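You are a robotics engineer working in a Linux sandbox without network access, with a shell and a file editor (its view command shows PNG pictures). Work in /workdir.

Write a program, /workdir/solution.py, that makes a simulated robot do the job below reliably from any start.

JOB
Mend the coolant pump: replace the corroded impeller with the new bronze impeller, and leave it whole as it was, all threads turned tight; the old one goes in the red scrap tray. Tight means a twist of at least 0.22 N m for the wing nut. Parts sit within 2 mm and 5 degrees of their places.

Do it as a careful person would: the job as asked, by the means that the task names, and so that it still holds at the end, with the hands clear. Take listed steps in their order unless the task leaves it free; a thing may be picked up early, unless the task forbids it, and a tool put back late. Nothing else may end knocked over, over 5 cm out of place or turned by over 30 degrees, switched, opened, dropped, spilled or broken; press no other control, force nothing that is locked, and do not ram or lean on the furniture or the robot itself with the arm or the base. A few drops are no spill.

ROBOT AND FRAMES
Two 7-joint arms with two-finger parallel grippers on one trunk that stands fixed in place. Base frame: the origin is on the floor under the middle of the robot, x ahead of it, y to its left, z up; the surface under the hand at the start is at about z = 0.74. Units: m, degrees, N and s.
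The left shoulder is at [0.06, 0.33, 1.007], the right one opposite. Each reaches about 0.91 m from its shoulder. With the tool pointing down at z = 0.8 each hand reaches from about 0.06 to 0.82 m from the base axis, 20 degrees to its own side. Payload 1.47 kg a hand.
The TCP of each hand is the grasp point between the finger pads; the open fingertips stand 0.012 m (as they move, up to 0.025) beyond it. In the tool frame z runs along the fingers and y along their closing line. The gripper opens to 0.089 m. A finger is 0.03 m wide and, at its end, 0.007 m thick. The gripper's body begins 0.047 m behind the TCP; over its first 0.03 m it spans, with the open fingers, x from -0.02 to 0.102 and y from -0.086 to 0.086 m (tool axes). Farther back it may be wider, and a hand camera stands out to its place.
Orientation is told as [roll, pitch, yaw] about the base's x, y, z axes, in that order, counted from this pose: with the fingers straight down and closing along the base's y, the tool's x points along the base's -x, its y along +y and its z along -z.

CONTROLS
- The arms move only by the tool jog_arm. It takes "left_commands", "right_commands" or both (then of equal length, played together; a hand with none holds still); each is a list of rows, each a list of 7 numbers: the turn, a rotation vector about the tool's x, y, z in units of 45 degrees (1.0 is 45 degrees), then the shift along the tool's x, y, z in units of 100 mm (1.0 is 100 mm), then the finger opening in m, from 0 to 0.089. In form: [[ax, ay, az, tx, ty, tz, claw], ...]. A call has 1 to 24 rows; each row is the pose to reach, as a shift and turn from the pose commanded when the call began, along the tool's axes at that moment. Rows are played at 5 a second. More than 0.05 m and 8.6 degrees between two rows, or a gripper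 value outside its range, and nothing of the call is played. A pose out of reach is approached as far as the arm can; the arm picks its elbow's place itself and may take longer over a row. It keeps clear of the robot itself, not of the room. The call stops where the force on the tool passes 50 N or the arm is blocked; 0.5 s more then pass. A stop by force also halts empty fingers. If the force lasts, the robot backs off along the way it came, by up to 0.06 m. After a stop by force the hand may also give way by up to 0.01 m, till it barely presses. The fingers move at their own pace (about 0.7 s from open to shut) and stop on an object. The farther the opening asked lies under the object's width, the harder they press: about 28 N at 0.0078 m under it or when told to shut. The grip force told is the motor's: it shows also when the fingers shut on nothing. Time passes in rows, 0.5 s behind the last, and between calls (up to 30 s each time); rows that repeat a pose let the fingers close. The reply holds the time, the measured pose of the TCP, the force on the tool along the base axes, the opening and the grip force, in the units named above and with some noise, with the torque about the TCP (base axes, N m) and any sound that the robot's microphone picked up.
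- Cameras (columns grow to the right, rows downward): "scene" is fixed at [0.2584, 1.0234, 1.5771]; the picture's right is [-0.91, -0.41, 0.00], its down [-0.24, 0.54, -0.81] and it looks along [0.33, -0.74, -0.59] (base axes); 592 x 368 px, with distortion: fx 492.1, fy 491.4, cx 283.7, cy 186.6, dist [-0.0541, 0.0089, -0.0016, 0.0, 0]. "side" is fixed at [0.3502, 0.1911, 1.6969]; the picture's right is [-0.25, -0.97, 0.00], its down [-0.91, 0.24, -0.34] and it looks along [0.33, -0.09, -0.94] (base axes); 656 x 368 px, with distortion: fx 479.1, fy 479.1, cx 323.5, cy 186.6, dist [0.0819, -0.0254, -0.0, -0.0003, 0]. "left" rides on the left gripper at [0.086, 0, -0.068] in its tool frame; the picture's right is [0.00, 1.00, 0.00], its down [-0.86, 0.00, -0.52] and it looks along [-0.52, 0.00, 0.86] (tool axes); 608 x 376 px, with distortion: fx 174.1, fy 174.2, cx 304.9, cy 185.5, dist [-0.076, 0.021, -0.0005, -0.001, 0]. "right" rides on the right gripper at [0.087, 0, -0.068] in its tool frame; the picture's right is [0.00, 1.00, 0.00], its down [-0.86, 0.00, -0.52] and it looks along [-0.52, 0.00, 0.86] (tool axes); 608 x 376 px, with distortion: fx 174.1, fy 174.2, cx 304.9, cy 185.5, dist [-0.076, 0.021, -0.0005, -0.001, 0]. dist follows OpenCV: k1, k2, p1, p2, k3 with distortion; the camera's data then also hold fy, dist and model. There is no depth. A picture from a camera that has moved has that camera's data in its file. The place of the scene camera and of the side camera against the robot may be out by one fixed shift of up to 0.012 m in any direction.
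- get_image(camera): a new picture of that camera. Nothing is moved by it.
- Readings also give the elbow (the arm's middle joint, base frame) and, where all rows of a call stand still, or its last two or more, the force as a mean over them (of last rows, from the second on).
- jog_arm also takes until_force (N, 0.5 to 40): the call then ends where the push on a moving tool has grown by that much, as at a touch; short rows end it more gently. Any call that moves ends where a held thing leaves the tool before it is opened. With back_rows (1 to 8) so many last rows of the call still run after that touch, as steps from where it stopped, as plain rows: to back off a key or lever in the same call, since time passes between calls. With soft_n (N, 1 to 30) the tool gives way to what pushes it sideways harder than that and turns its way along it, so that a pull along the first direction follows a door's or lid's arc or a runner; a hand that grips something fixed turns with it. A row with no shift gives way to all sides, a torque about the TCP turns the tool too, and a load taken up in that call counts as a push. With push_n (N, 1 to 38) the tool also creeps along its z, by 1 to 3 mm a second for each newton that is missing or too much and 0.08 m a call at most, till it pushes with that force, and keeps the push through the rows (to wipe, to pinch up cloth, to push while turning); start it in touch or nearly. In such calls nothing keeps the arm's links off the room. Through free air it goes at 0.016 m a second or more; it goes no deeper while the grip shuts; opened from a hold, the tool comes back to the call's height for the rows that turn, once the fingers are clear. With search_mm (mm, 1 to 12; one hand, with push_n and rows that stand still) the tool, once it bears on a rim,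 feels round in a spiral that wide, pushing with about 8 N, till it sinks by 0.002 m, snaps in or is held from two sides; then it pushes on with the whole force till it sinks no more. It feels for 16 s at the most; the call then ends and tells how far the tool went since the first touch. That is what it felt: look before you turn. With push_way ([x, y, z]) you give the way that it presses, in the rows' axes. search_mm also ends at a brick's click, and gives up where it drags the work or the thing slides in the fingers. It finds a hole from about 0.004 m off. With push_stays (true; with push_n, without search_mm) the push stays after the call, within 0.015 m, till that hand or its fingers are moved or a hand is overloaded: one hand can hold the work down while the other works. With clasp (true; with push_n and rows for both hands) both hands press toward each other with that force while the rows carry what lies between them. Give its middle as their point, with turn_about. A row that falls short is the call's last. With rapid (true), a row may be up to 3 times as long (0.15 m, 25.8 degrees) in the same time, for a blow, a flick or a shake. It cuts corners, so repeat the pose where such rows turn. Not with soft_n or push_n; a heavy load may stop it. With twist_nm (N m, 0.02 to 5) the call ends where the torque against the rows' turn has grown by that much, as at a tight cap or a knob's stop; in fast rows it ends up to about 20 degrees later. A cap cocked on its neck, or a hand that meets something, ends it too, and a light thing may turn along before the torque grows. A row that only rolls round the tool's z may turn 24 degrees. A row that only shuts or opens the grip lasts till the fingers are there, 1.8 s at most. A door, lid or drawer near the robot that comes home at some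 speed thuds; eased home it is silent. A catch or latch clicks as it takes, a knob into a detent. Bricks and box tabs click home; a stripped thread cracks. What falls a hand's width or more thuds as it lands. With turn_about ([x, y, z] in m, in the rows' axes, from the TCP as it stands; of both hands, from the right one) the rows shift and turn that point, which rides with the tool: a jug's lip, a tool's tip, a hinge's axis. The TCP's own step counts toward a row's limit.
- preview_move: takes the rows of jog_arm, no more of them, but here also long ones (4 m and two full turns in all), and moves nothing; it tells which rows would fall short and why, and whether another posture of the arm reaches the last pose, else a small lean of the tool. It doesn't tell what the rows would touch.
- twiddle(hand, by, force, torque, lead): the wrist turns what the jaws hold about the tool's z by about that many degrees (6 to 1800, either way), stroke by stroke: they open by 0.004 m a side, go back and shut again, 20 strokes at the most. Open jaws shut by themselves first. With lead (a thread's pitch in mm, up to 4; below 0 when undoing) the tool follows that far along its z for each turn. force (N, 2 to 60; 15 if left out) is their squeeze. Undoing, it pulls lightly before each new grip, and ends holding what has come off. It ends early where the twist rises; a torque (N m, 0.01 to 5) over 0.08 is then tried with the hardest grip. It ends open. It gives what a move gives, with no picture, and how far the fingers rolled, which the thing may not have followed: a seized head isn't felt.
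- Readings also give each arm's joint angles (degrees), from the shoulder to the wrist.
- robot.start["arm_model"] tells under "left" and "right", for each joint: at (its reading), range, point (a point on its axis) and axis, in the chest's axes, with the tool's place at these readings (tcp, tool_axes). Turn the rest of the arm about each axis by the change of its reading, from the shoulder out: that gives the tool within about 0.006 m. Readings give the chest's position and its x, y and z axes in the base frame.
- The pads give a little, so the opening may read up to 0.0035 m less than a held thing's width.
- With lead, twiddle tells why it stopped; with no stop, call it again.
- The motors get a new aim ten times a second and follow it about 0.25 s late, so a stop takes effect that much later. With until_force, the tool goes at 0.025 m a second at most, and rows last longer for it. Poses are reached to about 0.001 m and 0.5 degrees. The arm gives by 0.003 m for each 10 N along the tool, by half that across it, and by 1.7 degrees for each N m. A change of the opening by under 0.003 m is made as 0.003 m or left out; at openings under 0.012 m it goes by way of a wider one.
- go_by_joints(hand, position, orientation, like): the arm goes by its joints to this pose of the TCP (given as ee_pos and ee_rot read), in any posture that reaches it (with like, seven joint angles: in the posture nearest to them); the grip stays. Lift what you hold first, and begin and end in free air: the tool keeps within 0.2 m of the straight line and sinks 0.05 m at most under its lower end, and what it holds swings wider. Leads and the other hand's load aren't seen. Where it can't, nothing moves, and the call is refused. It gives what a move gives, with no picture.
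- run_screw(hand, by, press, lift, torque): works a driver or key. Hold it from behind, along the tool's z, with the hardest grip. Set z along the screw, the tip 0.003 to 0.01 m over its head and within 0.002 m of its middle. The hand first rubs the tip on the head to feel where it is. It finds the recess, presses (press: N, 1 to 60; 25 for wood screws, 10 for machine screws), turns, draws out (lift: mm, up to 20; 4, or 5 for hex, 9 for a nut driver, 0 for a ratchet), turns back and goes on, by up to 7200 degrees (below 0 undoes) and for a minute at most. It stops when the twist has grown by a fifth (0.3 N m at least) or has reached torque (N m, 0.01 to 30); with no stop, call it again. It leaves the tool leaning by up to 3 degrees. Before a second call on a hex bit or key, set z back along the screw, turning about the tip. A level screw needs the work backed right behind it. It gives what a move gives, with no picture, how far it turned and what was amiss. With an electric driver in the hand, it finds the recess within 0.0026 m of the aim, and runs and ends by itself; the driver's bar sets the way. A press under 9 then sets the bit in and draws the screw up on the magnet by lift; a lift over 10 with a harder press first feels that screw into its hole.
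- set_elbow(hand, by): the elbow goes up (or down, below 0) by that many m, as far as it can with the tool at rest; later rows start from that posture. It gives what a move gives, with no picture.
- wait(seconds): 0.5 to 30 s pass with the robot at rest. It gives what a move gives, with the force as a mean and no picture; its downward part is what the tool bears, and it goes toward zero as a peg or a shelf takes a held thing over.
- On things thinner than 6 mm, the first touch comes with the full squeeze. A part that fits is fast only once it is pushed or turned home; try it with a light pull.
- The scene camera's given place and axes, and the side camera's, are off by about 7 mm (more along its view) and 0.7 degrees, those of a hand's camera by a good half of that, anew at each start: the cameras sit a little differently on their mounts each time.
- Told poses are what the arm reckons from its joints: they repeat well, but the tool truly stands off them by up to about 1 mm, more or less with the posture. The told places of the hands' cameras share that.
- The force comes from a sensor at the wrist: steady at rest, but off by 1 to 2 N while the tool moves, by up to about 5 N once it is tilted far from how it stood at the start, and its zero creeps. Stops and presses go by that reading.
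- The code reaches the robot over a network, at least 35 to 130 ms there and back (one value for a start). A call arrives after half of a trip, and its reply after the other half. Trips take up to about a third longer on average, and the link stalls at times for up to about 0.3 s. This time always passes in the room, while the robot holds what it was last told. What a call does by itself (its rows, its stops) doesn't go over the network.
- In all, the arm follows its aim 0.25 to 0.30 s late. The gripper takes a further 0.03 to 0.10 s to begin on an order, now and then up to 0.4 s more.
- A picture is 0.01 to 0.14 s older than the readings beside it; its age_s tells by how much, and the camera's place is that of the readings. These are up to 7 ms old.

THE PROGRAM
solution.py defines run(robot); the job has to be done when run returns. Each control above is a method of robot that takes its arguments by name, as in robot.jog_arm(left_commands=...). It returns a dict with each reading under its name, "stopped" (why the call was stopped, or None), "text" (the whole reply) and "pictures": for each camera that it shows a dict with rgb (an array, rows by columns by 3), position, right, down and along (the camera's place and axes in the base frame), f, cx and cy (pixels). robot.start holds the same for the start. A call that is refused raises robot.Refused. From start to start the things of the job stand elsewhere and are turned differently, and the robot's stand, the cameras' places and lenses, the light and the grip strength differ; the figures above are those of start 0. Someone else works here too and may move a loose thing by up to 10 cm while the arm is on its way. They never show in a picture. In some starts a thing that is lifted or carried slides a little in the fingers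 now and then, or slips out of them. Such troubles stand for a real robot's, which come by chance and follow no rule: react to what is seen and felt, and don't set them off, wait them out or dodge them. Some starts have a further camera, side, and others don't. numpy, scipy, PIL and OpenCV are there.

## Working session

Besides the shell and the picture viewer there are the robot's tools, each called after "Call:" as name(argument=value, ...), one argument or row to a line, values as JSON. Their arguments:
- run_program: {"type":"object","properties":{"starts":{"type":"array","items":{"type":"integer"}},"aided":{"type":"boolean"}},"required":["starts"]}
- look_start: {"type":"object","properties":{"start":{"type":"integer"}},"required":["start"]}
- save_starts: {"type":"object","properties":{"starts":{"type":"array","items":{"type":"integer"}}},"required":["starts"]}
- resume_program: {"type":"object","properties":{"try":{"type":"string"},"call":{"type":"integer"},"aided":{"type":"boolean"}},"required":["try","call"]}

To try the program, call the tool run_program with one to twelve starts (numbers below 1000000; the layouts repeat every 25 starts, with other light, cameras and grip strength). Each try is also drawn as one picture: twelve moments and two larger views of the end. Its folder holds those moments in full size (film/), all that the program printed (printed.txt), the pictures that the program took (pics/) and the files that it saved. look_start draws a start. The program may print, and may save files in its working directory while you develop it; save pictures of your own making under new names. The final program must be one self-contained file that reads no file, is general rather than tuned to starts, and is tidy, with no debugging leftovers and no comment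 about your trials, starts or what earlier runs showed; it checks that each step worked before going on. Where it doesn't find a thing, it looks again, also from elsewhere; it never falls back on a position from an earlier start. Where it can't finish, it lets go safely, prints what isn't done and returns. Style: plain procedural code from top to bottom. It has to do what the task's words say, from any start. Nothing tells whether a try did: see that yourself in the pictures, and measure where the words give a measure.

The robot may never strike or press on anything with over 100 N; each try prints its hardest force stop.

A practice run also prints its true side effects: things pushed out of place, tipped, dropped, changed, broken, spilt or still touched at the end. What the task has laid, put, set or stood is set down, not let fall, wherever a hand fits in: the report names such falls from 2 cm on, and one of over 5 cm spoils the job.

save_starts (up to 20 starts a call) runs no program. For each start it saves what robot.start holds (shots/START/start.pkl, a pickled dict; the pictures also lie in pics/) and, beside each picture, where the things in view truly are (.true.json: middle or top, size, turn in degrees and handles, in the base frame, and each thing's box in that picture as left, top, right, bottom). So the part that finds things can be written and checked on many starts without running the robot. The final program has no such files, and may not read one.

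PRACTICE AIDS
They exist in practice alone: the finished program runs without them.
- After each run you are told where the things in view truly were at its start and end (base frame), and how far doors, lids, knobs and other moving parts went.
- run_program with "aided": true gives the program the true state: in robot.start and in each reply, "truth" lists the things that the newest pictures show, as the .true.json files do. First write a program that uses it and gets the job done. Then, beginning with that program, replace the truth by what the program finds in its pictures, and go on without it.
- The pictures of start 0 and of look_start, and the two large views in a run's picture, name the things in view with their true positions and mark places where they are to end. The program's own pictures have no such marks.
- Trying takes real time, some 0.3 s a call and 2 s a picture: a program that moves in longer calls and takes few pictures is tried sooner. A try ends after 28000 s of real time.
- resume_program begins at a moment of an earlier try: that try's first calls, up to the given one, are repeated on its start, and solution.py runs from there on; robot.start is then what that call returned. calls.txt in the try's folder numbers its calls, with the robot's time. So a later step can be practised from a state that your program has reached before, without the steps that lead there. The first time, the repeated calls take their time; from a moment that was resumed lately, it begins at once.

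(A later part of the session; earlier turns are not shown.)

```bash
cd /workdir/runs; for d in 022_start*; do echo == $d; grep -h "DROP\|FOUND\|ONSTUD\|TROUBLE\|RECOVER" $d/log.txt | cut -c1-170; done | head -220
```

```text
== 022_start0
 182.8 #85 RECOVER NoneType: None [('bronze impeller', [0.712, 0.372, 0.754], 0), ('pump cover', [0.672, 0.13, 0.824], 0), ('wing nut', [0.726, 0.13, 0.822], 0), ('wing n
 195.8 #99   FOUND wing nut [511.9 206.4 741.0|2368.4 -0.3 0.2] True [([0.511, 0.206, 0.75], -151.0, 0)]
 221.4 #117 RECOVER NoneType: None [('bronze impeller', [0.712, 0.372, 0.754], 0), ('pump cover', [0.672, 0.13, 0.824], 0), ('wing nut', [0.726, 0.13, 0.822], 0), ('wing 
 268.0 #152 ONSTUD [([0.627, 0.073, 0.829], -170.0, 0)]
 279.3 #162 DROP wing nut at [628.4 73.4 854.6|2350.1 0.0 -0.2] -> [([0.627, 0.073, 0.829], -171.0, 0)] pump [661.2 130.6 740.5|0.1 0.0 -0.0]
 279.3 #162 RECOVER NoneType: None [('bronze impeller', [0.712, 0.372, 0.754], 0), ('pump cover', [0.672, 0.13, 0.824], 0), ('wing nut', [0.726, 0.13, 0.822], 0), ('wing 
 290.9 #175   FOUND wing nut [627.9 73.2 820.3|9.9 -0.9 0.5] False [([0.627, 0.073, 0.829], -171.0, 0)]
 331.6 #206 DROP wing nut at [541.7 174.3 860.0|12.7 0.1 -0.0] -> [([0.534, 0.178, 0.75], -169.0, 0)] pump [661.2 130.6 740.5|0.1 0.0 -0.0]
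 331.6 #206 RECOVER NoneType: None [('bronze impeller', [0.712, 0.372, 0.754], 0), ('pump cover', [0.672, 0.13, 0.824], 0), ('wing nut', [0.726, 0.13, 0.822], 0), ('wing 
 341.2 #217   FOUND wing nut [535.4 178.7 740.3|11.7 0.3 -0.8] True [([0.534, 0.178, 0.75], -169.0, 0)]
 383.6 #242 ONSTUD [([0.627, 0.073, 0.829], 151.0, 0)]
 406.6 #255 DROP wing nut at [614.6 86.9 859.3|-42.6 -0.2 0.1] -> [([0.627, 0.073, 0.829], 154.0, 0)] pump [661.2 130.6 740.5|0.1 0.0 -0.0]
 406.6 #255 RECOVER NoneType: None [('bronze impeller', [0.712, 0.372, 0.754], 0), ('pump cover', [0.672, 0.13, 0.824], 0), ('wing nut', [0.726, 0.13, 0.822], 0), ('wing 
 416.3 #266   FOUND wing nut [627.7 73.3 820.2|-25.5 -0.7 0.8] False [([0.627, 0.073, 0.829], 154.0, 0)]
 471.4 #304 DROP wing nut at [555.5 157.6 859.8|-188.1 0.7 -0.4] -> [([0.568, 0.129, 0.75], -95.0, 0)] pump [659.3 130.3 741.5|0.3 -0.0 -0.0]
 471.4 #304 RECOVER NoneType: None [('bronze impeller', [0.712, 0.372, 0.754], 0), ('pump cover', [0.672, 0.13, 0.824], 0), ('wing nut', [0.726, 0.13, 0.822], 0), ('wing 
 481.1 #315   FOUND wing nut [567.1 129.9 741.0|-274.8 0.5 0.1] True [([0.568, 0.129, 0.75], -95.0, 0)]
 481.1 #315 TROUBLE the wing nut cannot be gripped where it lies
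 481.1 #315 RECOVER <run_path>.Trouble: the wing nut cannot be gripped where it lies [('bronze impeller', [0.712, 0.372, 0.754], 0), ('pump cover', [0.672, 0.13, 0.824], 
 623.7 #374 RECOVER NoneType: None [('bronze impeller', [0.712, 0.372, 0.754], 0), ('pump cover', [0.672, 0.13, 0.824], 0), ('wing nut', [0.726, 0.13, 0.822], 0), ('wing 
 667.9 #409 ONSTUD [([0.627, 0.187, 0.829], -141.0, 0)]
 680.4 #420 DROP wing nut at [581.5 195.7 859.3|2726.1 0.0 -0.1] -> [([0.542, 0.123, 0.748], 125.0, 90)] pump [661.2 130.6 740.5|0.1 0.0 -0.0]
 680.4 #420 RECOVER NoneType: None [('bronze impeller', [0.712, 0.372, 0.754], 0), ('pump cover', [0.672, 0.13, 0.824], 0), ('wing nut', [0.726, 0.13, 0.822], 0), ('wing 
 694.0 #433   FOUND wing nut [595.9 169.2 740.4|2795.3 0.0 0.0] True [([0.567, 0.112, 0.75], -97.0, 0)]
 694.0 #433 TROUBLE the wing nut cannot be gripped where it lies
 694.0 #433 RECOVER <run_path>.Trouble: the wing nut cannot be gripped where it lies [('bronze impeller', [0.712, 0.372, 0.754], 0), ('pump cover', [0.672, 0.13, 0.824], 
== 022_start1
 189.8 #92 ONSTUD [([0.627, 0.073, 0.829], -171.0, 0)]
 200.2 #101 DROP wing nut at [628.1 74.9 854.2|2350.4 -0.2 0.1] -> [([0.627, 0.073, 0.829], -174.0, 0)] pump [661.0 132.2 739.5|0.2 0.0 -0.0]
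 200.2 #101 RECOVER NoneType: None [('bronze impeller', [0.637, 0.302, 0.754], 0), ('pump cover', [0.672, 0.13, 0.824], 0), ('wing nut', [0.726, 0.13, 0.822], 0), ('wing 
 211.3 #114   FOUND wing nut [627.8 75.1 818.5|6.2 1.2 0.5] False [([0.627, 0.073, 0.829], -174.0, 0)]
 249.4 #143 DROP wing nut at [504.2 192.5 774.6|16.7 0.1 0.3] -> [([0.503, 0.191, 0.75], -163.0, 0)] pump [661.0 132.2 739.5|0.2 0.0 -0.0]
 249.4 #143 RECOVER NoneType: None [('bronze impeller', [0.637, 0.302, 0.754], 0), ('pump cover', [0.672, 0.13, 0.824], 0), ('wing nut', [0.726, 0.13, 0.822], 0), ('wing 
 261.3 #156   FOUND wing nut [503.9 192.8 739.1|17.2 -0.2 -0.1] True [([0.503, 0.191, 0.75], -163.0, 0)]
 290.8 #178 ONSTUD [([0.627, 0.073, 0.829], -170.0, 0)]
 304.2 #189 DROP wing nut at [521.7 175.3 858.8|19.0 0.0 -0.0] -> [([0.532, 0.157, 0.75], -164.0, 0)] pump [661.0 132.2 739.5|0.2 0.0 -0.0]
 304.2 #189 RECOVER NoneType: None [('bronze impeller', [0.637, 0.302, 0.754], 0), ('pump cover', [0.672, 0.13, 0.824], 0), ('wing nut', [0.726, 0.13, 0.822], 0), ('wing 
 315.0 #202   FOUND wing nut [533.0 158.9 739.5|17.5 -0.0 -0.0] True [([0.532, 0.157, 0.75], -164.0, 0)]
 345.4 #225 ONSTUD [([0.627, 0.073, 0.829], -169.0, 0)]
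 357.2 #236 DROP wing nut at [592.6 108.4 858.5|12.7 0.1 0.0] -> [([0.575, 0.094, 0.748], -8.0, 90)] pump [661.0 132.2 739.5|0.2 0.0 -0.0]
 357.2 #236 RECOVER NoneType: None [('bronze impeller', [0.637, 0.302, 0.754], 0), ('pump cover', [0.672, 0.13, 0.824], 0), ('wing nut', [0.726, 0.13, 0.822], 0), ('wing 
 370.3 #249   FOUND wing nut [594.3 158.1 739.5|71.9 -0.0 0.0] True [([0.627, 0.187, 0.822], -90.0, 0)]
 370.3 #249 TROUBLE the wing nut cannot be gripped where it lies
 370.3 #249 RECOVER <run_path>.Trouble: the wing nut cannot be gripped where it lies [('bronze impeller', [0.637, 0.302, 0.754], 0), ('pump cover', [0.672, 0.13, 0.824], 
 509.3 #310 ONSTUD [([0.627, 0.187, 0.829], -150.0, 0)]
 521.9 #321 DROP wing nut at [578.3 190.3 858.6|2726.3 -0.1 0.1] -> [([0.56, 0.2, 0.747], 157.0, 120)] pump [661.0 132.2 739.5|0.2 0.0 -0.0]
 521.9 #321 RECOVER NoneType: None [('bronze impeller', [0.637, 0.302, 0.754], 0), ('pump cover', [0.672, 0.13, 0.824], 0), ('wing nut', [0.726, 0.13, 0.822], 0), ('wing 
 554.2 #351 TROUBLE the wing nut is nowhere to be seen
 554.2 #351 RECOVER <run_path>.Trouble: the wing nut is nowhere to be seen [('bronze impeller', [0.637, 0.302, 0.754], 0), ('pump cover', [0.672, 0.13, 0.824], 0), ('wing
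== 022_start12
 187.6 #88 RECOVER NoneType: None [('bronze impeller', [0.816, 0.27, 0.754], 0), ('pump cover', [0.671, 0.08, 0.824], 0), ('wing nut', [0.726, 0.08, 0.822], 0), ('wing nu
 228.8 #119 RECOVER NoneType: None [('bronze impeller', [0.816, 0.27, 0.754], 0), ('pump cover', [0.671, 0.08, 0.824], 0), ('wing nut', [0.726, 0.08, 0.822], 0), ('wing n
 274.4 #154 ONSTUD [([0.627, 0.023, 0.829], -169.0, 0)]
 284.9 #163 DROP wing nut at [627.8 23.0 854.7|2349.9 -0.0 0.1] -> [([0.627, 0.023, 0.829], -168.0, 0)] pump [660.7 80.2 740.0|0.1 -0.0 -0.0]
 284.9 #163 RECOVER NoneType: None [('bronze impeller', [0.816, 0.27, 0.754], 0), ('pump cover', [0.671, 0.08, 0.824], 0), ('wing nut', [0.726, 0.08, 0.822], 0), ('wing n
 296.7 #176   FOUND wing nut [627.6 23.0 819.6|12.3 -0.2 -0.5] False [([0.627, 0.023, 0.829], -168.0, 0)]
 337.3 #207 DROP wing nut at [547.5 134.3 858.6|11.8 -0.1 -0.1] -> [([0.538, 0.147, 0.75], -165.0, 0)] pump [660.7 80.2 740.0|0.1 -0.0 -0.0]
 337.3 #207 RECOVER NoneType: None [('bronze impeller', [0.816, 0.27, 0.754], 0), ('pump cover', [0.671, 0.08, 0.824], 0), ('wing nut', [0.726, 0.08, 0.822], 0), ('wing n
 346.6 #218   FOUND wing nut [537.9 146.6 739.6|14.5 0.3 0.2] True [([0.538, 0.147, 0.75], -165.0, 0)]
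 373.7 #236 RECOVER NoneType: None [('bronze impeller', [0.816, 0.27, 0.754], 0), ('pump cover', [0.671, 0.08, 0.824], 0), ('wing nut', [0.726, 0.08, 0.822], 0), ('wing n
 414.8 #267 RECOVER NoneType: None [('bronze impeller', [0.816, 0.27, 0.754], 0), ('pump cover', [0.671, 0.08, 0.824], 0), ('wing nut', [0.726, 0.08, 0.822], 0), ('wing n
 455.3 #298 RECOVER NoneType: None [('bronze impeller', [0.816, 0.27, 0.754], 0), ('pump cover', [0.671, 0.08, 0.824], 0), ('wing nut', [0.726, 0.08, 0.822], 0), ('wing n
 496.1 #329 RECOVER NoneType: None [('bronze impeller', [0.816, 0.27, 0.754], 0), ('pump cover', [0.671, 0.08, 0.824], 0), ('wing nut', [0.726, 0.08, 0.822], 0), ('wing n
 537.1 #360 RECOVER NoneType: None [('bronze impeller', [0.816, 0.27, 0.754], 0), ('pump cover', [0.671, 0.08, 0.824], 0), ('wing nut', [0.726, 0.08, 0.822], 0), ('wing n
 582.5 #395 ONSTUD [([0.627, 0.023, 0.829], -170.0, 0)]
 595.2 #406 DROP wing nut at [612.3 44.0 859.0|51.5 0.0 0.0] -> [([0.627, 0.137, 0.822], -90.0, 0)] pump [660.7 80.2 740.0|0.1 -0.0 -0.0]
 595.2 #406 RECOVER NoneType: None [('bronze impeller', [0.816, 0.27, 0.754], 0), ('pump cover', [0.671, 0.08, 0.824], 0), ('wing nut', [0.726, 0.08, 0.822], 0), ('wing n
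 604.6 #417   FOUND wing nut [594.8 43.0 737.9|82.9 13.9 -3.1] True [([0.627, 0.137, 0.822], -90.0, 0)]
 604.6 #417 TROUBLE the wing nut cannot be gripped where it lies
 604.6 #417 RECOVER <run_path>.Trouble: the wing nut cannot be gripped where it lies [('bronze impeller', [0.816, 0.27, 0.754], 0), ('pump cover', [0.671, 0.08, 0.824], 0
 741.2 #478 ONSTUD [([0.627, 0.137, 0.829], -149.0, 0)]
 756.7 #489 DROP wing nut at [536.5 166.9 859.3|2959.5 0.0 -0.1] -> [([0.538, 0.162, 0.75], 81.0, 0)] pump [660.7 80.2 740.0|0.1 -0.0 -0.0]
 756.7 #489 RECOVER NoneType: None [('bronze impeller', [0.816, 0.27, 0.754], 0), ('pump cover', [0.671, 0.08, 0.824], 0), ('wing nut', [0.726, 0.08, 0.822], 0), ('wing n
 768.1 #500   FOUND wing nut [538.7 162.2 740.1|2960.5 -0.6 0.3] True [([0.538, 0.162, 0.75], 81.0, 0)]
 797.5 #523 ONSTUD [([0.627, 0.137, 0.829], 31.0, 0)]
 812.2 #534 DROP wing nut at [578.9 153.2 859.2|3031.5 -0.2 -0.0] -> [([0.474, 0.159, 0.747], 26.0, 120)] pump [660.7 80.2 740.0|0.1 -0.0 -0.0]
 812.2 #534 RECOVER NoneType: None [('bronze impeller', [0.816, 0.27, 0.754], 0), ('pump cover', [0.671, 0.08, 0.824], 0), ('wing nut', [0.726, 0.08, 0.822], 0), ('wing n
 831.6 #551   FOUND wing nut [684.1 140.7 740.0|3081.4 0.0 -0.0] True [([0.726, 0.08, 0.822], -90.0, 0)]
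 831.6 #551 TROUBLE the wing nut cannot be gripped where it lies
 831.6 #551 RECOVER <run_path>.Trouble: the wing nut cannot be gripped where it lies [('bronze impeller', [0.816, 0.27, 0.754], 0), ('pump cover', [0.671, 0.08, 0.824], 0
== 022_start14
 185.8 #86 RECOVER NoneType: None [('bronze impeller', [0.763, 0.211, 0.754], 0), ('pump cover', [0.671, 0.03, 0.824], 0), ('wing nut', [0.724, 0.031, 0.835], 0), ('wing 
 226.6 #115 RECOVER NoneType: None [('bronze impeller', [0.763, 0.211, 0.754], 0), ('pump cover', [0.671, 0.03, 0.824], 0), ('wing nut', [0.723, 0.032, 0.835], 1), ('wing
 275.6 #150 ONSTUD [([0.726, 0.03, 0.829], -40.0, 0)]
 286.6 #159 DROP wing nut at [727.1 28.8 855.3|2659.5 -0.2 -0.5] -> [([0.726, 0.03, 0.829], -41.0, 0)] pump [661.0 29.3 740.4|-0.4 -0.0 -0.0]
 286.6 #159 RECOVER NoneType: None [('bronze impeller', [0.763, 0.211, 0.754], 0), ('pump cover', [0.671, 0.03, 0.824], 0), ('wing nut', [0.726, 0.03, 0.829], 0), ('wing 
 298.5 #172   FOUND wing nut [726.7 29.6 819.1|-40.4 -0.1 0.2] False [([0.726, 0.03, 0.829], -41.0, 0)]
 336.0 #201 DROP wing nut at [517.7 -56.7 775.6|-191.3 -0.1 0.0] -> [([0.517, -0.056, 0.75], 170.0, 0)] pump [661.0 29.3 740.4|-0.4 -0.0 -0.0]
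 336.0 #201 RECOVER NoneType: None [('bronze impeller', [0.763, 0.211, 0.754], 0), ('pump cover', [0.671, 0.03, 0.824], 0), ('wing nut', [0.517, -0.056, 0.75], 0), ('wing
 348.3 #214   FOUND wing nut [517.8 -56.5 739.9|-191.1 0.6 -0.3] True [([0.517, -0.056, 0.75], 170.0, 0)]
 378.5 #236 ONSTUD [([0.726, 0.03, 0.829], 101.0, 0)]
 396.7 #247 DROP wing nut at [617.5 -16.7 855.9|-412.3 -14.1 -12.4] -> [([0.627, -0.027, 0.822], -90.0, 0)] pump [661.0 29.3 740.4|-0.4 -0.0 -0.0]
 396.7 #247 RECOVER NoneType: None [('bronze impeller', [0.763, 0.211, 0.754], 0), ('pump cover', [0.671, 0.03, 0.824], 0), ('wing nut', [0.548, 0.01, 0.748], 90), ('wing
 430.7 #277 TROUBLE the wing nut is nowhere to be seen
 430.7 #277 RECOVER <run_path>.Trouble: the wing nut is nowhere to be seen [('bronze impeller', [0.763, 0.211, 0.754], 0), ('pump cover', [0.671, 0.03, 0.824], 0), ('wing
 564.4 #338 ONSTUD [([0.627, -0.027, 0.829], -166.0, 0)]
 580.3 #351 DROP wing nut at [516.0 -56.0 775.4|2329.7 0.0 0.0] -> [([0.513, -0.031, 0.748], -147.0, 90)] pump [661.0 29.3 740.4|-0.4 -0.0 -0.0]
 580.3 #351 RECOVER NoneType: None [('bronze impeller', [0.763, 0.211, 0.754], 0), ('pump cover', [0.671, 0.03, 0.824], 0), ('wing nut', [0.548, 0.01, 0.748], 90), ('wing
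 614.4 #383 TROUBLE the wing nut is nowhere to be seen
 614.4 #383 RECOVER <run_path>.Trouble: the wing nut is nowhere to be seen [('bronze impeller', [0.763, 0.211, 0.754], 0), ('pump cover', [0.671, 0.03, 0.824], 0), ('wing
== 022_start15
 182.0 #92 ONSTUD [([0.577, 0.073, 0.829], -172.0, 0)]
 191.7 #101 DROP wing nut at [576.7 72.9 841.4|2349.5 0.2 -0.1] -> [([0.577, 0.073, 0.829], -172.0, 0)] pump [610.6 129.7 740.3|-0.7 0.0 -0.0]
 191.7 #101 RECOVER NoneType: None [('bronze impeller', [0.476, 0.366, 0.754], 0), ('pump cover', [0.622, 0.13, 0.824], 0), ('wing nut', [0.676, 0.13, 0.822], 0), ('wing 
 202.7 #114   FOUND wing nut [577.2 72.4 819.8|6.6 0.6 0.7] False [([0.577, 0.073, 0.829], -172.0, 0)]
 219.1 #124 RECOVER NoneType: None [('bronze impeller', [0.476, 0.366, 0.754], 0), ('pump cover', [0.622, 0.13, 0.824], 0), ('wing nut', [0.676, 0.13, 0.822], 0), ('wing 
 230.3 #138   FOUND wing nut [479.5 97.5 740.1|42.1 0.0 -0.0] True [([0.479, 0.099, 0.75], -137.0, 0)]
 260.0 #161 ONSTUD [([0.577, 0.073, 0.829], -176.0, 0)]
 270.8 #171 DROP wing nut at [576.4 72.8 854.4|9.4 -0.0 0.2] -> [([0.577, 0.073, 0.829], -178.0, 0)] pump [610.6 129.7 740.3|-0.7 0.0 -0.0]
 270.8 #171 RECOVER NoneType: None [('bronze impeller', [0.476, 0.366, 0.754], 0), ('pump cover', [0.622, 0.13, 0.824], 0), ('wing nut', [0.676, 0.13, 0.822], 0), ('wing 
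 281.5 #184   FOUND wing nut [577.2 72.4 819.9|0.8 -0.5 0.2] False [([0.577, 0.073, 0.829], -178.0, 0)]
 319.2 #214 DROP wing nut at [444.1 108.1 838.2|-179.1 -0.1 0.2] -> [([0.52, 0.078, 0.748], -82.0, 90)] pump [610.6 129.7 740.3|-0.7 0.0 -0.0]
 319.2 #214 RECOVER NoneType: None [('bronze impeller', [0.476, 0.366, 0.754], 0), ('pump cover', [0.622, 0.13, 0.824], 0), ('wing nut', [0.676, 0.13, 0.822], 0), ('wing 
 334.9 #231   FOUND wing nut [544.0 168.0 740.3|-192.8 -0.0 0.0] True [([0.577, 0.187, 0.822], -90.0, 0)]
 334.9 #231 TROUBLE the wing nut cannot be gripped where it lies
 334.9 #231 RECOVER <run_path>.Trouble: the wing nut cannot be gripped where it lies [('bronze impeller', [0.476, 0.366, 0.754], 0), ('pump cover', [0.622, 0.13, 0.824], 
 468.2 #292 ONSTUD [([0.676, 0.13, 0.829], -159.0, 0)]
 478.7 #302 DROP wing nut at [676.4 128.9 841.5|2539.6 0.0 0.0] -> [([0.676, 0.13, 0.829], -159.0, 0)] pump [610.6 129.7 740.3|-0.7 0.0 -0.0]
 478.7 #302 RECOVER NoneType: None [('bronze impeller', [0.476, 0.366, 0.754], 0), ('pump cover', [0.621, 0.13, 0.824], 0), ('wing nut', [0.676, 0.13, 0.829], 0), ('wing 
 489.6 #315   FOUND wing nut [676.9 129.5 819.8|21.3 -0.0 -1.1] False [([0.676, 0.13, 0.829], -159.0, 0)]
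 531.8 #349 DROP wing nut at [442.7 108.1 775.0|-6.8 -0.1 -0.1] -> [([0.443, 0.109, 0.75], 175.0, 0)] pump [610.6 129.7 740.3|-0.7 0.0 -0.0]
 531.8 #349 RECOVER NoneType: None [('bronze impeller', [0.476, 0.366, 0.754], 0), ('pump cover', [0.621, 0.13, 0.824], 0), ('wing nut', [0.443, 0.109, 0.75], 0), ('wing 
 544.6 #362   FOUND wing nut [443.2 108.3 740.6|-6.2 -0.5 -0.3] True [([0.443, 0.109, 0.75], 175.0, 0)]
 572.6 #384 ONSTUD [([0.676, 0.13, 0.829], 30.0, 0)]
 584.0 #394 DROP wing nut at [676.5 128.9 841.3|-160.5 -0.2 -0.2] -> [([0.676, 0.13, 0.829], 36.0, 0)] pump [610.6 129.7 740.3|-0.7 0.0 -0.0]
 584.0 #394 RECOVER NoneType: None [('bronze impeller', [0.476, 0.366, 0.754], 0), ('pump cover', [0.621, 0.13, 0.824], 0), ('wing nut', [0.676, 0.13, 0.829], 0), ('wing 
 595.1 #407   FOUND wing nut [676.8 129.5 820.0|-145.0 -0.5 -0.6] False [([0.676, 0.13, 0.829], 36.0, 0)]
 632.3 #436 DROP wing nut at [444.4 107.8 775.3|-174.9 -0.2 0.0] -> [([0.443, 0.108, 0.75], 7.0, 0)] pump [610.6 129.7 740.3|-0.7 0.0 -0.0]
 632.3 #436 RECOVER NoneType: None [('bronze impeller', [0.476, 0.366, 0.754], 0), ('pump cover', [0.621, 0.13, 0.824], 0), ('wing nut', [0.443, 0.108, 0.75], 0), ('wing 
 644.1 #449   FOUND wing nut [443.7 107.7 740.8|-173.7 -0.0 0.3] True [([0.443, 0.108, 0.75], 7.0, 0)]
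 668.9 #467 RECOVER NoneType: None [('bronze impeller', [0.476, 0.366, 0.754], 0), ('pump cover', [0.621, 0.13, 0.824], 0), ('wing nut', [0.672, 0.127, 0.835], 0), ('wing
 709.0 #498 RECOVER NoneType: None [('bronze impeller', [0.476, 0.366, 0.754], 0), ('pump cover', [0.621, 0.13, 0.824], 0), ('wing nut', [0.672, 0.128, 0.835], 0), ('wing
 754.2 #533 ONSTUD [([0.676, 0.13, 0.829], 23.0, 0)]
 765.2 #543 DROP wing nut at [676.7 128.9 855.1|-160.9 0.0 -0.1] -> [([0.676, 0.13, 0.829], 25.0, 0)] pump [610.6 129.7 740.3|-0.7 0.0 -0.0]
 765.2 #543 RECOVER NoneType: None [('bronze impeller', [0.476, 0.366, 0.754], 0), ('pump cover', [0.621, 0.13, 0.824], 0), ('wing nut', [0.676, 0.13, 0.829], 0), ('wing 
 776.0 #556   FOUND wing nut [676.6 129.4 820.0|24.5 -0.1 -0.5] False [([0.676, 0.13, 0.829], 25.0, 0)]
== 022_start16
 185.1 #92 ONSTUD [([0.577, -0.077, 0.829], 151.0, 0)]
 196.0 #102 DROP wing nut at [577.0 -77.7 841.1|2310.0 0.0 0.0] -> [([0.577, -0.077, 0.829], 153.0, 0)] pump [610.1 -20.6 740.0|0.0 -0.0 -0.0]
 196.0 #102 RECOVER NoneType: None [('bronze impeller', [0.766, 0.278, 0.754], 0), ('pump cover', [0.622, -0.02, 0.824], 0), ('wing nut', [0.676, -0.02, 0.822], 0), ('win
 207.2 #115   FOUND wing nut [577.2 -77.6 819.2|-26.4 0.1 -0.3] False [([0.577, -0.077, 0.829], 153.0, 0)]
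 244.5 #144 RECOVER NoneType: None [('bronze impeller', [0.766, 0.278, 0.754], 0), ('pump cover', [0.622, -0.02, 0.824], 0), ('wing nut', [0.676, -0.02, 0.822], 0), ('win
 253.9 #156   FOUND wing nut [447.1 21.6 739.7|-27.9 -0.1 -0.2] True [([0.447, 0.022, 0.75], 152.0, 0)]
 267.5 #167 DROP wing nut at [447.3 21.0 816.7|-27.3 0.2 -0.0] -> [([0.448, 0.022, 0.75], 151.0, 0)] pump [610.1 -20.6 740.0|0.0 -0.0 -0.0]
 267.5 #167 RECOVER NoneType: None [('bronze impeller', [0.766, 0.278, 0.754], 0), ('pump cover', [0.622, -0.02, 0.824], 0), ('wing nut', [0.676, -0.02, 0.822], 0), ('win
 279.2 #180   FOUND wing nut [448.6 21.5 739.8|-28.7 0.3 -0.2] True [([0.448, 0.022, 0.75], 151.0, 0)]
 308.4 #202 ONSTUD [([0.577, -0.077, 0.829], 160.0, 0)]
 318.7 #211 DROP wing nut at [577.3 -77.9 854.5|-29.9 -0.1 -0.2] -> [([0.577, -0.077, 0.829], 171.0, 0)] pump [610.1 -20.6 740.0|0.0 -0.0 -0.0]
 318.7 #211 RECOVER NoneType: None [('bronze impeller', [0.766, 0.278, 0.754], 0), ('pump cover', [0.622, -0.02, 0.824], 0), ('wing nut', [0.676, -0.02, 0.822], 0), ('win
 329.4 #224   FOUND wing nut [577.1 -77.4 819.1|-9.7 0.4 0.8] False [([0.577, -0.077, 0.829], 171.0, 0)]
 366.5 #253 DROP wing nut at [447.7 23.2 774.9|10.4 -0.0 0.3] -> [([0.448, 0.021, 0.75], -170.0, 0)] pump [610.1 -20.6 740.0|0.0 -0.0 -0.0]
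 366.5 #253 RECOVER NoneType: None [('bronze impeller', [0.766, 0.278, 0.754], 0), ('pump cover', [0.622, -0.02, 0.824], 0), ('wing nut', [0.676, -0.02, 0.822], 0), ('win
 378.4 #266   FOUND wing nut [448.4 20.2 739.9|10.3 0.3 0.1] True [([0.448, 0.021, 0.75], -170.0, 0)]
 407.4 #288 ONSTUD [([0.577, -0.077, 0.829], 151.0, 0)]
 420.5 #299 DROP wing nut at [448.0 24.0 859.0|10.2 -0.0 -0.0] -> [([0.452, 0.019, 0.75], -163.0, 0)] pump [610.1 -20.6 740.0|0.0 -0.0 -0.0]
 420.5 #299 RECOVER NoneType: None [('bronze impeller', [0.766, 0.278, 0.754], 0), ('pump cover', [0.622, -0.02, 0.824], 0), ('wing nut', [0.676, -0.02, 0.822], 0), ('win
 429.6 #310   FOUND wing nut [452.2 18.2 739.7|16.5 0.3 0.3] True [([0.452, 0.019, 0.75], -163.0, 0)]
 457.4 #332 ONSTUD [([0.577, -0.077, 0.829], -23.0, 0)]
 469.2 #343 DROP wing nut at [540.4 -48.7 858.9|161.4 0.1 0.1] -> [([0.439, -0.056, 0.75], -3.0, 0)] pump [610.1 -20.6 740.0|0.0 -0.0 -0.0]
 469.2 #343 RECOVER NoneType: None [('bronze impeller', [0.766, 0.278, 0.754], 0), ('pump cover', [0.622, -0.02, 0.824], 0), ('wing nut', [0.676, -0.02, 0.822], 0), ('win
 478.6 #354   FOUND wing nut [546.8 -14.4 739.2|95.2 -4.3 -13.5] True [([0.577, 0.037, 0.822], -90.0, 0)]
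 478.6 #354 TROUBLE the wing nut cannot be gripped where it lies
 478.6 #354 RECOVER <run_path>.Trouble: the wing nut cannot be gripped where it lies [('bronze impeller', [0.766, 0.278, 0.754], 0), ('pump cover', [0.622, -0.02, 0.824],
 617.5 #416 ONSTUD [([0.577, 0.037, 0.829], 171.0, 0)]
 629.3 #427 DROP wing nut at [555.7 34.5 859.3|2693.6 0.0 0.2] -> [([0.428, -0.001, 0.747], -28.0, 120)] pump [610.1 -20.6 740.0|0.0 -0.0 -0.0]
 629.3 #427 RECOVER NoneType: None [('bronze impeller', [0.766, 0.278, 0.754], 0), ('pump cover', [0.622, -0.02, 0.824], 0), ('wing nut', [0.676, -0.02, 0.822], 0), ('win
 638.6 #438   FOUND wing nut [546.9 1.4 740.4|2620.2 -26.0 -19.6] True [([0.428, -0.001, 0.747], -28.0, 120)]
 638.6 #438 TROUBLE the wing nut cannot be gripped where it lies
 638.6 #438 RECOVER <run_path>.Trouble: the wing nut cannot be gripped where it lies [('bronze impeller', [0.766, 0.278, 0.754], 0), ('pump cover', [0.622, -0.02, 0.824],
== 022_start2
 188.6 #92 ONSTUD [([0.676, -0.02, 0.829], 170.0, 0)]
 200.9 #103 DROP wing nut at [582.4 -34.5 857.4|2514.2 0.0 0.0] -> [([0.577, -0.077, 0.822], -90.0, 0)] pump [608.4 -20.2 738.7|-0.0 -0.0 0.0]
 200.9 #103 RECOVER NoneType: None [('bronze impeller', [0.612, 0.16, 0.754], 0), ('pump cover', [0.622, -0.02, 0.824], 0), ('wing nut', [0.605, -0.019, 0.845], 29), ('wi
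 213.8 #116   FOUND wing nut [580.2 116.1 738.7|2548.9 -0.0 0.0] True [([0.577, 0.037, 0.822], -90.0, 0)]
 213.8 #116 TROUBLE the wing nut cannot be gripped where it lies
 213.8 #116 RECOVER <run_path>.Trouble: the wing nut cannot be gripped where it lies [('bronze impeller', [0.612, 0.16, 0.754], 0), ('pump cover', [0.622, -0.02, 0.824], 
 355.5 #178 ONSTUD [([0.577, 0.038, 0.829], 170.0, 0)]
 365.7 #187 DROP wing nut at [575.0 37.0 853.5|2689.9 -0.0 -0.1] -> [([0.577, 0.037, 0.829], 172.0, 0)] pump [608.4 -20.2 738.7|-0.0 -0.0 0.0]
 365.7 #187 RECOVER NoneType: None [('bronze impeller', [0.612, 0.16, 0.754], 0), ('pump cover', [0.621, -0.02, 0.824], 0), ('wing nut', [0.605, -0.019, 0.845], 29), ('wi
 376.8 #200   FOUND wing nut [575.8 37.5 817.8|-8.2 1.2 0.2] False [([0.577, 0.037, 0.829], 172.0, 0)]
 416.7 #231 DROP wing nut at [519.5 -2.8 858.1|-5.2 -0.1 -0.0] -> [([0.605, -0.019, 0.845], -136.0, 29)] pump [608.4 -20.2 738.7|-0.0 -0.0 0.0]
 416.7 #231 RECOVER NoneType: None [('bronze impeller', [0.612, 0.16, 0.754], 0), ('pump cover', [0.621, -0.02, 0.824], 0), ('wing nut', [0.605, -0.019, 0.845], 29), ('wi
 425.3 #242   FOUND wing nut [544.1 -17.1 736.4|82.8 10.6 -10.3] True [([0.605, -0.019, 0.845], -136.0, 29)]
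 425.3 #242 TROUBLE the wing nut cannot be gripped where it lies
 425.3 #242 RECOVER <run_path>.Trouble: the wing nut cannot be gripped where it lies [('bronze impeller', [0.612, 0.16, 0.754], 0), ('pump cover', [0.621, -0.02, 0.824], 
== 022_start22
 188.8 #92 ONSTUD [([0.627, -0.127, 0.829], 151.0, 0)]
 199.0 #101 DROP wing nut at [627.2 -128.1 854.5|2310.0 -0.1 -0.0] -> [([0.627, -0.127, 0.829], 158.0, 0)] pump [660.4 -71.1 740.0|-0.0 -0.0 -0.0]
 199.0 #101 RECOVER NoneType: None [('bronze impeller', [0.614, 0.125, 0.754], 0), ('pump cover', [0.672, -0.07, 0.824], 0), ('wing nut', [0.726, -0.07, 0.822], 0), ('win
 210.7 #114   FOUND wing nut [627.6 -128.0 819.9|-21.8 0.4 0.5] False [([0.627, -0.127, 0.829], 158.0, 0)]
 248.1 #143 DROP wing nut at [496.1 -36.3 775.4|-2.0 -0.1 -0.2] -> [([0.496, -0.036, 0.75], 178.0, 0)] pump [660.4 -71.1 740.0|-0.0 -0.0 -0.0]
 248.1 #143 RECOVER NoneType: None [('bronze impeller', [0.614, 0.125, 0.754], 0), ('pump cover', [0.672, -0.07, 0.824], 0), ('wing nut', [0.726, -0.07, 0.822], 0), ('win
 260.2 #156   FOUND wing nut [496.4 -36.9 740.1|-1.5 0.7 -0.6] True [([0.496, -0.036, 0.75], 178.0, 0)]
 289.2 #178 ONSTUD [([0.627, -0.127, 0.829], 151.0, 0)]
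 303.8 #190 DROP wing nut at [496.0 -36.0 838.1|0.1 -0.0 -0.0] -> [([0.496, -0.035, 0.75], -174.0, 0)] pump [660.4 -71.1 740.0|-0.0 -0.0 -0.0]
 303.8 #190 RECOVER NoneType: None [('bronze impeller', [0.614, 0.125, 0.754], 0), ('pump cover', [0.672, -0.07, 0.824], 0), ('wing nut', [0.726, -0.07, 0.822], 0), ('win
 315.6 #203   FOUND wing nut [496.6 -36.2 740.4|6.7 0.9 -1.3] True [([0.496, -0.035, 0.75], -174.0, 0)]
 339.7 #221 RECOVER NoneType: None [('bronze impeller', [0.614, 0.125, 0.754], 0), ('pump cover', [0.672, -0.07, 0.824], 0), ('wing nut', [0.726, -0.07, 0.822], 0), ('win
 385.0 #256 ONSTUD [([0.627, -0.127, 0.829], -28.0, 0)]
 396.0 #266 DROP wing nut at [627.1 -128.1 841.4|150.4 -0.0 -0.1] -> [([0.627, -0.127, 0.829], -31.0, 0)] pump [660.4 -71.1 740.0|-0.0 -0.0 -0.0]
 396.0 #266 RECOVER NoneType: None [('bronze impeller', [0.614, 0.125, 0.754], 0), ('pump cover', [0.672, -0.07, 0.824], 0), ('wing nut', [0.726, -0.07, 0.822], 0), ('win
 407.4 #279   FOUND wing nut [627.5 -128.1 819.9|-30.8 0.0 0.1] False [([0.627, -0.127, 0.829], -31.0, 0)]
 447.7 #310 DROP wing nut at [571.0 -88.8 859.2|-17.8 0.1 0.0] -> [([0.573, -0.045, 0.748], 10.0, 90)] pump [660.4 -71.1 740.0|-0.0 -0.0 -0.0]
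 447.7 #310 RECOVER NoneType: None [('bronze impeller', [0.614, 0.125, 0.754], 0), ('pump cover', [0.672, -0.07, 0.824], 0), ('wing nut', [0.726, -0.07, 0.822], 0), ('win
 456.5 #321   FOUND wing nut [592.0 -85.5 749.4|-83.5 13.7 0.6] True [([0.573, -0.045, 0.748], 10.0, 90)]
 456.5 #321 TROUBLE the wing nut cannot be gripped where it lies
 456.5 #321 RECOVER <run_path>.Trouble: the wing nut cannot be gripped where it lies [('bronze impeller', [0.614, 0.125, 0.754], 0), ('pump cover', [0.672, -0.07, 0.824],
 589.2 #376 RECOVER NoneType: None [('bronze impeller', [0.614, 0.125, 0.754], 0), ('pump cover', [0.672, -0.07, 0.824], 0), ('wing nut', [0.723, -0.073, 0.835], 0), ('wi
 635.9 #411 ONSTUD [([0.726, -0.069, 0.829], 80.0, 0)]
 650.0 #422 DROP wing nut at [693.8 -66.2 857.9|2459.7 0.4 -4.0] -> [([0.705, -0.066, 0.822], 110.0, 0)] pump [660.4 -71.1 740.0|-0.0 -0.0 -0.0]
 650.0 #422 RECOVER NoneType: None [('bronze impeller', [0.614, 0.125, 0.754], 0), ('pump cover', [0.672, -0.07, 0.824], 0), ('wing nut', [0.705, -0.066, 0.822], 0), ('wi
 660.3 #433   FOUND wing nut [704.6 -67.2 812.7|2447.9 1.6 1.0] True [([0.705, -0.066, 0.822], 110.0, 0)]
 660.3 #433 TROUBLE the wing nut cannot be gripped where it lies
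 660.3 #433 RECOVER <run_path>.Trouble: the wing nut cannot be gripped where it lies [('bronze impeller', [0.614, 0.125, 0.754], 0), ('pump cover', [0.672, -0.07, 0.824],
== 022_start3
 188.5 #92 ONSTUD [([0.627, -0.012, 0.829], 172.0, 0)]
 199.9 #102 DROP wing nut at [627.6 -12.6 858.6|2689.9 0.2 -0.0] -> [([0.627, -0.013, 0.829], 172.0, 0)] pump [660.5 -69.9 739.6|-0.2 -0.0 -0.0]
 199.9 #102 RECOVER NoneType: None [('bronze impeller', [0.527, 0.133, 0.754], 0), ('pump cover', [0.672, -0.07, 0.824], 0), ('wing nut', [0.726, -0.07, 0.822], 0), ('win
 209.8 #113   FOUND wing nut [627.3 -12.3 819.1|-8.4 0.7 0.4] False [([0.627, -0.013, 0.829], 172.0, 0)]
```

```bash
cd /workdir/runs; f(){ grep -v "look " 022_start$1/log.txt | awk -v a=$2 -v b=$3 '$1>=a && $1<=b' | cut -c1-200; }; echo == 0; f 0 165 225; echo == 12;  f 12 176 190; echo == 14; f 14 176 187; head -12 022_start0/printed.txt
```

```text
== 0
 165.5 #66   lower True sank 10.1 l [512.3 208.0 742.7|15.6 0.0 -0.1] F [-0.4, -0.1, 0.7] T [0.02, -0.04, -0.01] o 0.0155 28.0
 166.7 #67   fingers 0.046 l [512.3 208.0 742.7|15.6 0.0 -0.1] F [-0.3, -0.1, 0.2] T [0.03, -0.04, 0.0] o 0.0456 0.0
 167.6 #68   released wing nut [511.9 207.9 740.4|2355.6 -0.0 0.0] [([0.511, 0.207, 0.75], -154.0, 0)]
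 167.6 #68 STEP shuttle
 167.6 #68   plan wing nut [511.9 207.9 740.4|2355.6 -0.0 0.0] ('left', '[511.9 207.9 742.4|15.6 -0.0 0.0]', '[628.3 73.4 822.0|10.1 0.0 0.0]') cpu 0.0
 171.8 #74      fit wing nut [512.3 207.9 740.4|2365.9 -0.0 0.1] d [ 0.3 -0.  -0.1] q 0.91 
 171.8 #74   located wing nut False [512.3 207.9 740.4|2365.9 -0.0 0.1] [([0.511, 0.207, 0.75], -154.0, 0)]
 171.8 #74   plan wing nut [512.3 207.9 740.4|2365.9 -0.0 0.1] ('left', '[512.3 207.9 742.4|25.9 -0.0 0.1]', '[628.3 73.4 822.0|10.1 0.0 0.0]') cpu 0.0
 175.4 #79      fit wing nut [512.1 207.9 740.5|2365.7 -0.1 0.1] d [ 0.8  0.1 -0.1] q 0.93 
 175.4 #79   located wing nut True [512.1 207.9 740.5|2365.7 -0.1 0.1] [([0.511, 0.207, 0.75], -154.0, 0)]
 179.4 #82   fingers 0.000 l [512.2 207.8 742.7|25.5 0.0 0.0] F [-0.3, -0.1, 0.3] T [0.02, -0.05, -0.01] o 0.0161 27.4
 181.5 #85    !! jog_arm ['stopped in row 4 (left hand): the held thing left the tool; the commanded pose is now the measured one']
 182.8 #85 RECOVER NoneType: None [('bronze impeller', [0.712, 0.372, 0.754], 0), ('pump cover', [0.672, 0.13, 0.824], 0), ('wing nut', [0.726, 0.13, 0.822], 0), ('wing nut', [0.627, 0.187, 0.822], 0)
 185.1 #87   fingers 0.046 l [512.0 208.4 840.9|25.5 0.0 0.0] F [-0.4, 0.0, 0.0] T [0.0, -0.07, -0.01] o 0.0459 0.0
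 195.8 #99      fit wing nut [511.9 206.4 741.0|2368.4 -0.3 0.2] d [0.  0.  0.5] q 0.90 
 195.8 #99   FOUND wing nut [511.9 206.4 741.0|2368.4 -0.3 0.2] True [([0.511, 0.206, 0.75], -151.0, 0)]
 195.8 #99   plan wing nut [511.9 206.4 741.0|2368.4 -0.3 0.2] ('left', '[511.9 206.4 743.0|28.4 -0.3 0.2]', '[628.3 73.4 822.0|10.1 0.0 0.0]') cpu 0.0
 201.4 #103      fit wing nut [512.4 206.4 740.6|2368.1 -0.0 0.0] d [0.5 0.  0.1] q 0.97 
 201.4 #103   located wing nut True [512.4 206.4 740.6|2368.1 -0.0 0.0] [([0.511, 0.206, 0.75], -151.0, 0)]
 205.5 #106   fingers 0.000 l [512.4 206.0 742.6|28.1 -0.1 0.2] F [-0.4, 0.2, 0.1] T [-0.02, -0.06, 0.0] o 0.0161 27.7
 216.4 #113   lower True sank 9.7 l [628.5 73.1 825.8|10.1 0.1 0.0] F [-0.4, 0.1, 0.0] T [0.0, -0.04, -0.01] o 0.0161 28.0
 221.4 #117 RECOVER NoneType: None [('bronze impeller', [0.712, 0.372, 0.754], 0), ('pump cover', [0.672, 0.13, 0.824], 0), ('wing nut', [0.726, 0.13, 0.822], 0), ('wing nut', [0.627, 0.187, 0.822], 0
== 12
 182.7 #84   lower True sank 9.7 l [627.4 23.0 825.5|10.1 -0.0 -0.4] F [-0.4, 0.5, 0.3] T [-0.02, -0.04, 0.0] o 0.016 27.8
 187.6 #88 RECOVER NoneType: None [('bronze impeller', [0.816, 0.27, 0.754], 0), ('pump cover', [0.671, 0.08, 0.824], 0), ('wing nut', [0.726, 0.08, 0.822], 0), ('wing nut', [0.627, 0.137, 0.822], 0),
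== 14
 182.6 #84   lower True sank 7.7 l [727.4 29.8 829.2|139.4 -3.9 -4.6] F [-0.2, -0.3, 0.4] T [0.03, -0.04, -0.01] o 0.016 28.4
 185.8 #86 RECOVER NoneType: None [('bronze impeller', [0.763, 0.211, 0.754], 0), ('pump cover', [0.671, 0.03, 0.824], 0), ('wing nut', [0.724, 0.031, 0.835], 0), ('wing nut', [0.627, 0.087, 0.822], 0
the wing nut slipped out of the fingers; trying again
a wing nut does not go over its stud; trying again
the wing nut slipped out of the fingers; trying again
the wing nut slipped out of the fingers; trying again
the wing nut slipped out of the fingers; trying again
the wing nut slipped out of the fingers; trying again
a wing nut does not go over its stud; trying again
the wing nut slipped out of the fingers; trying again
```

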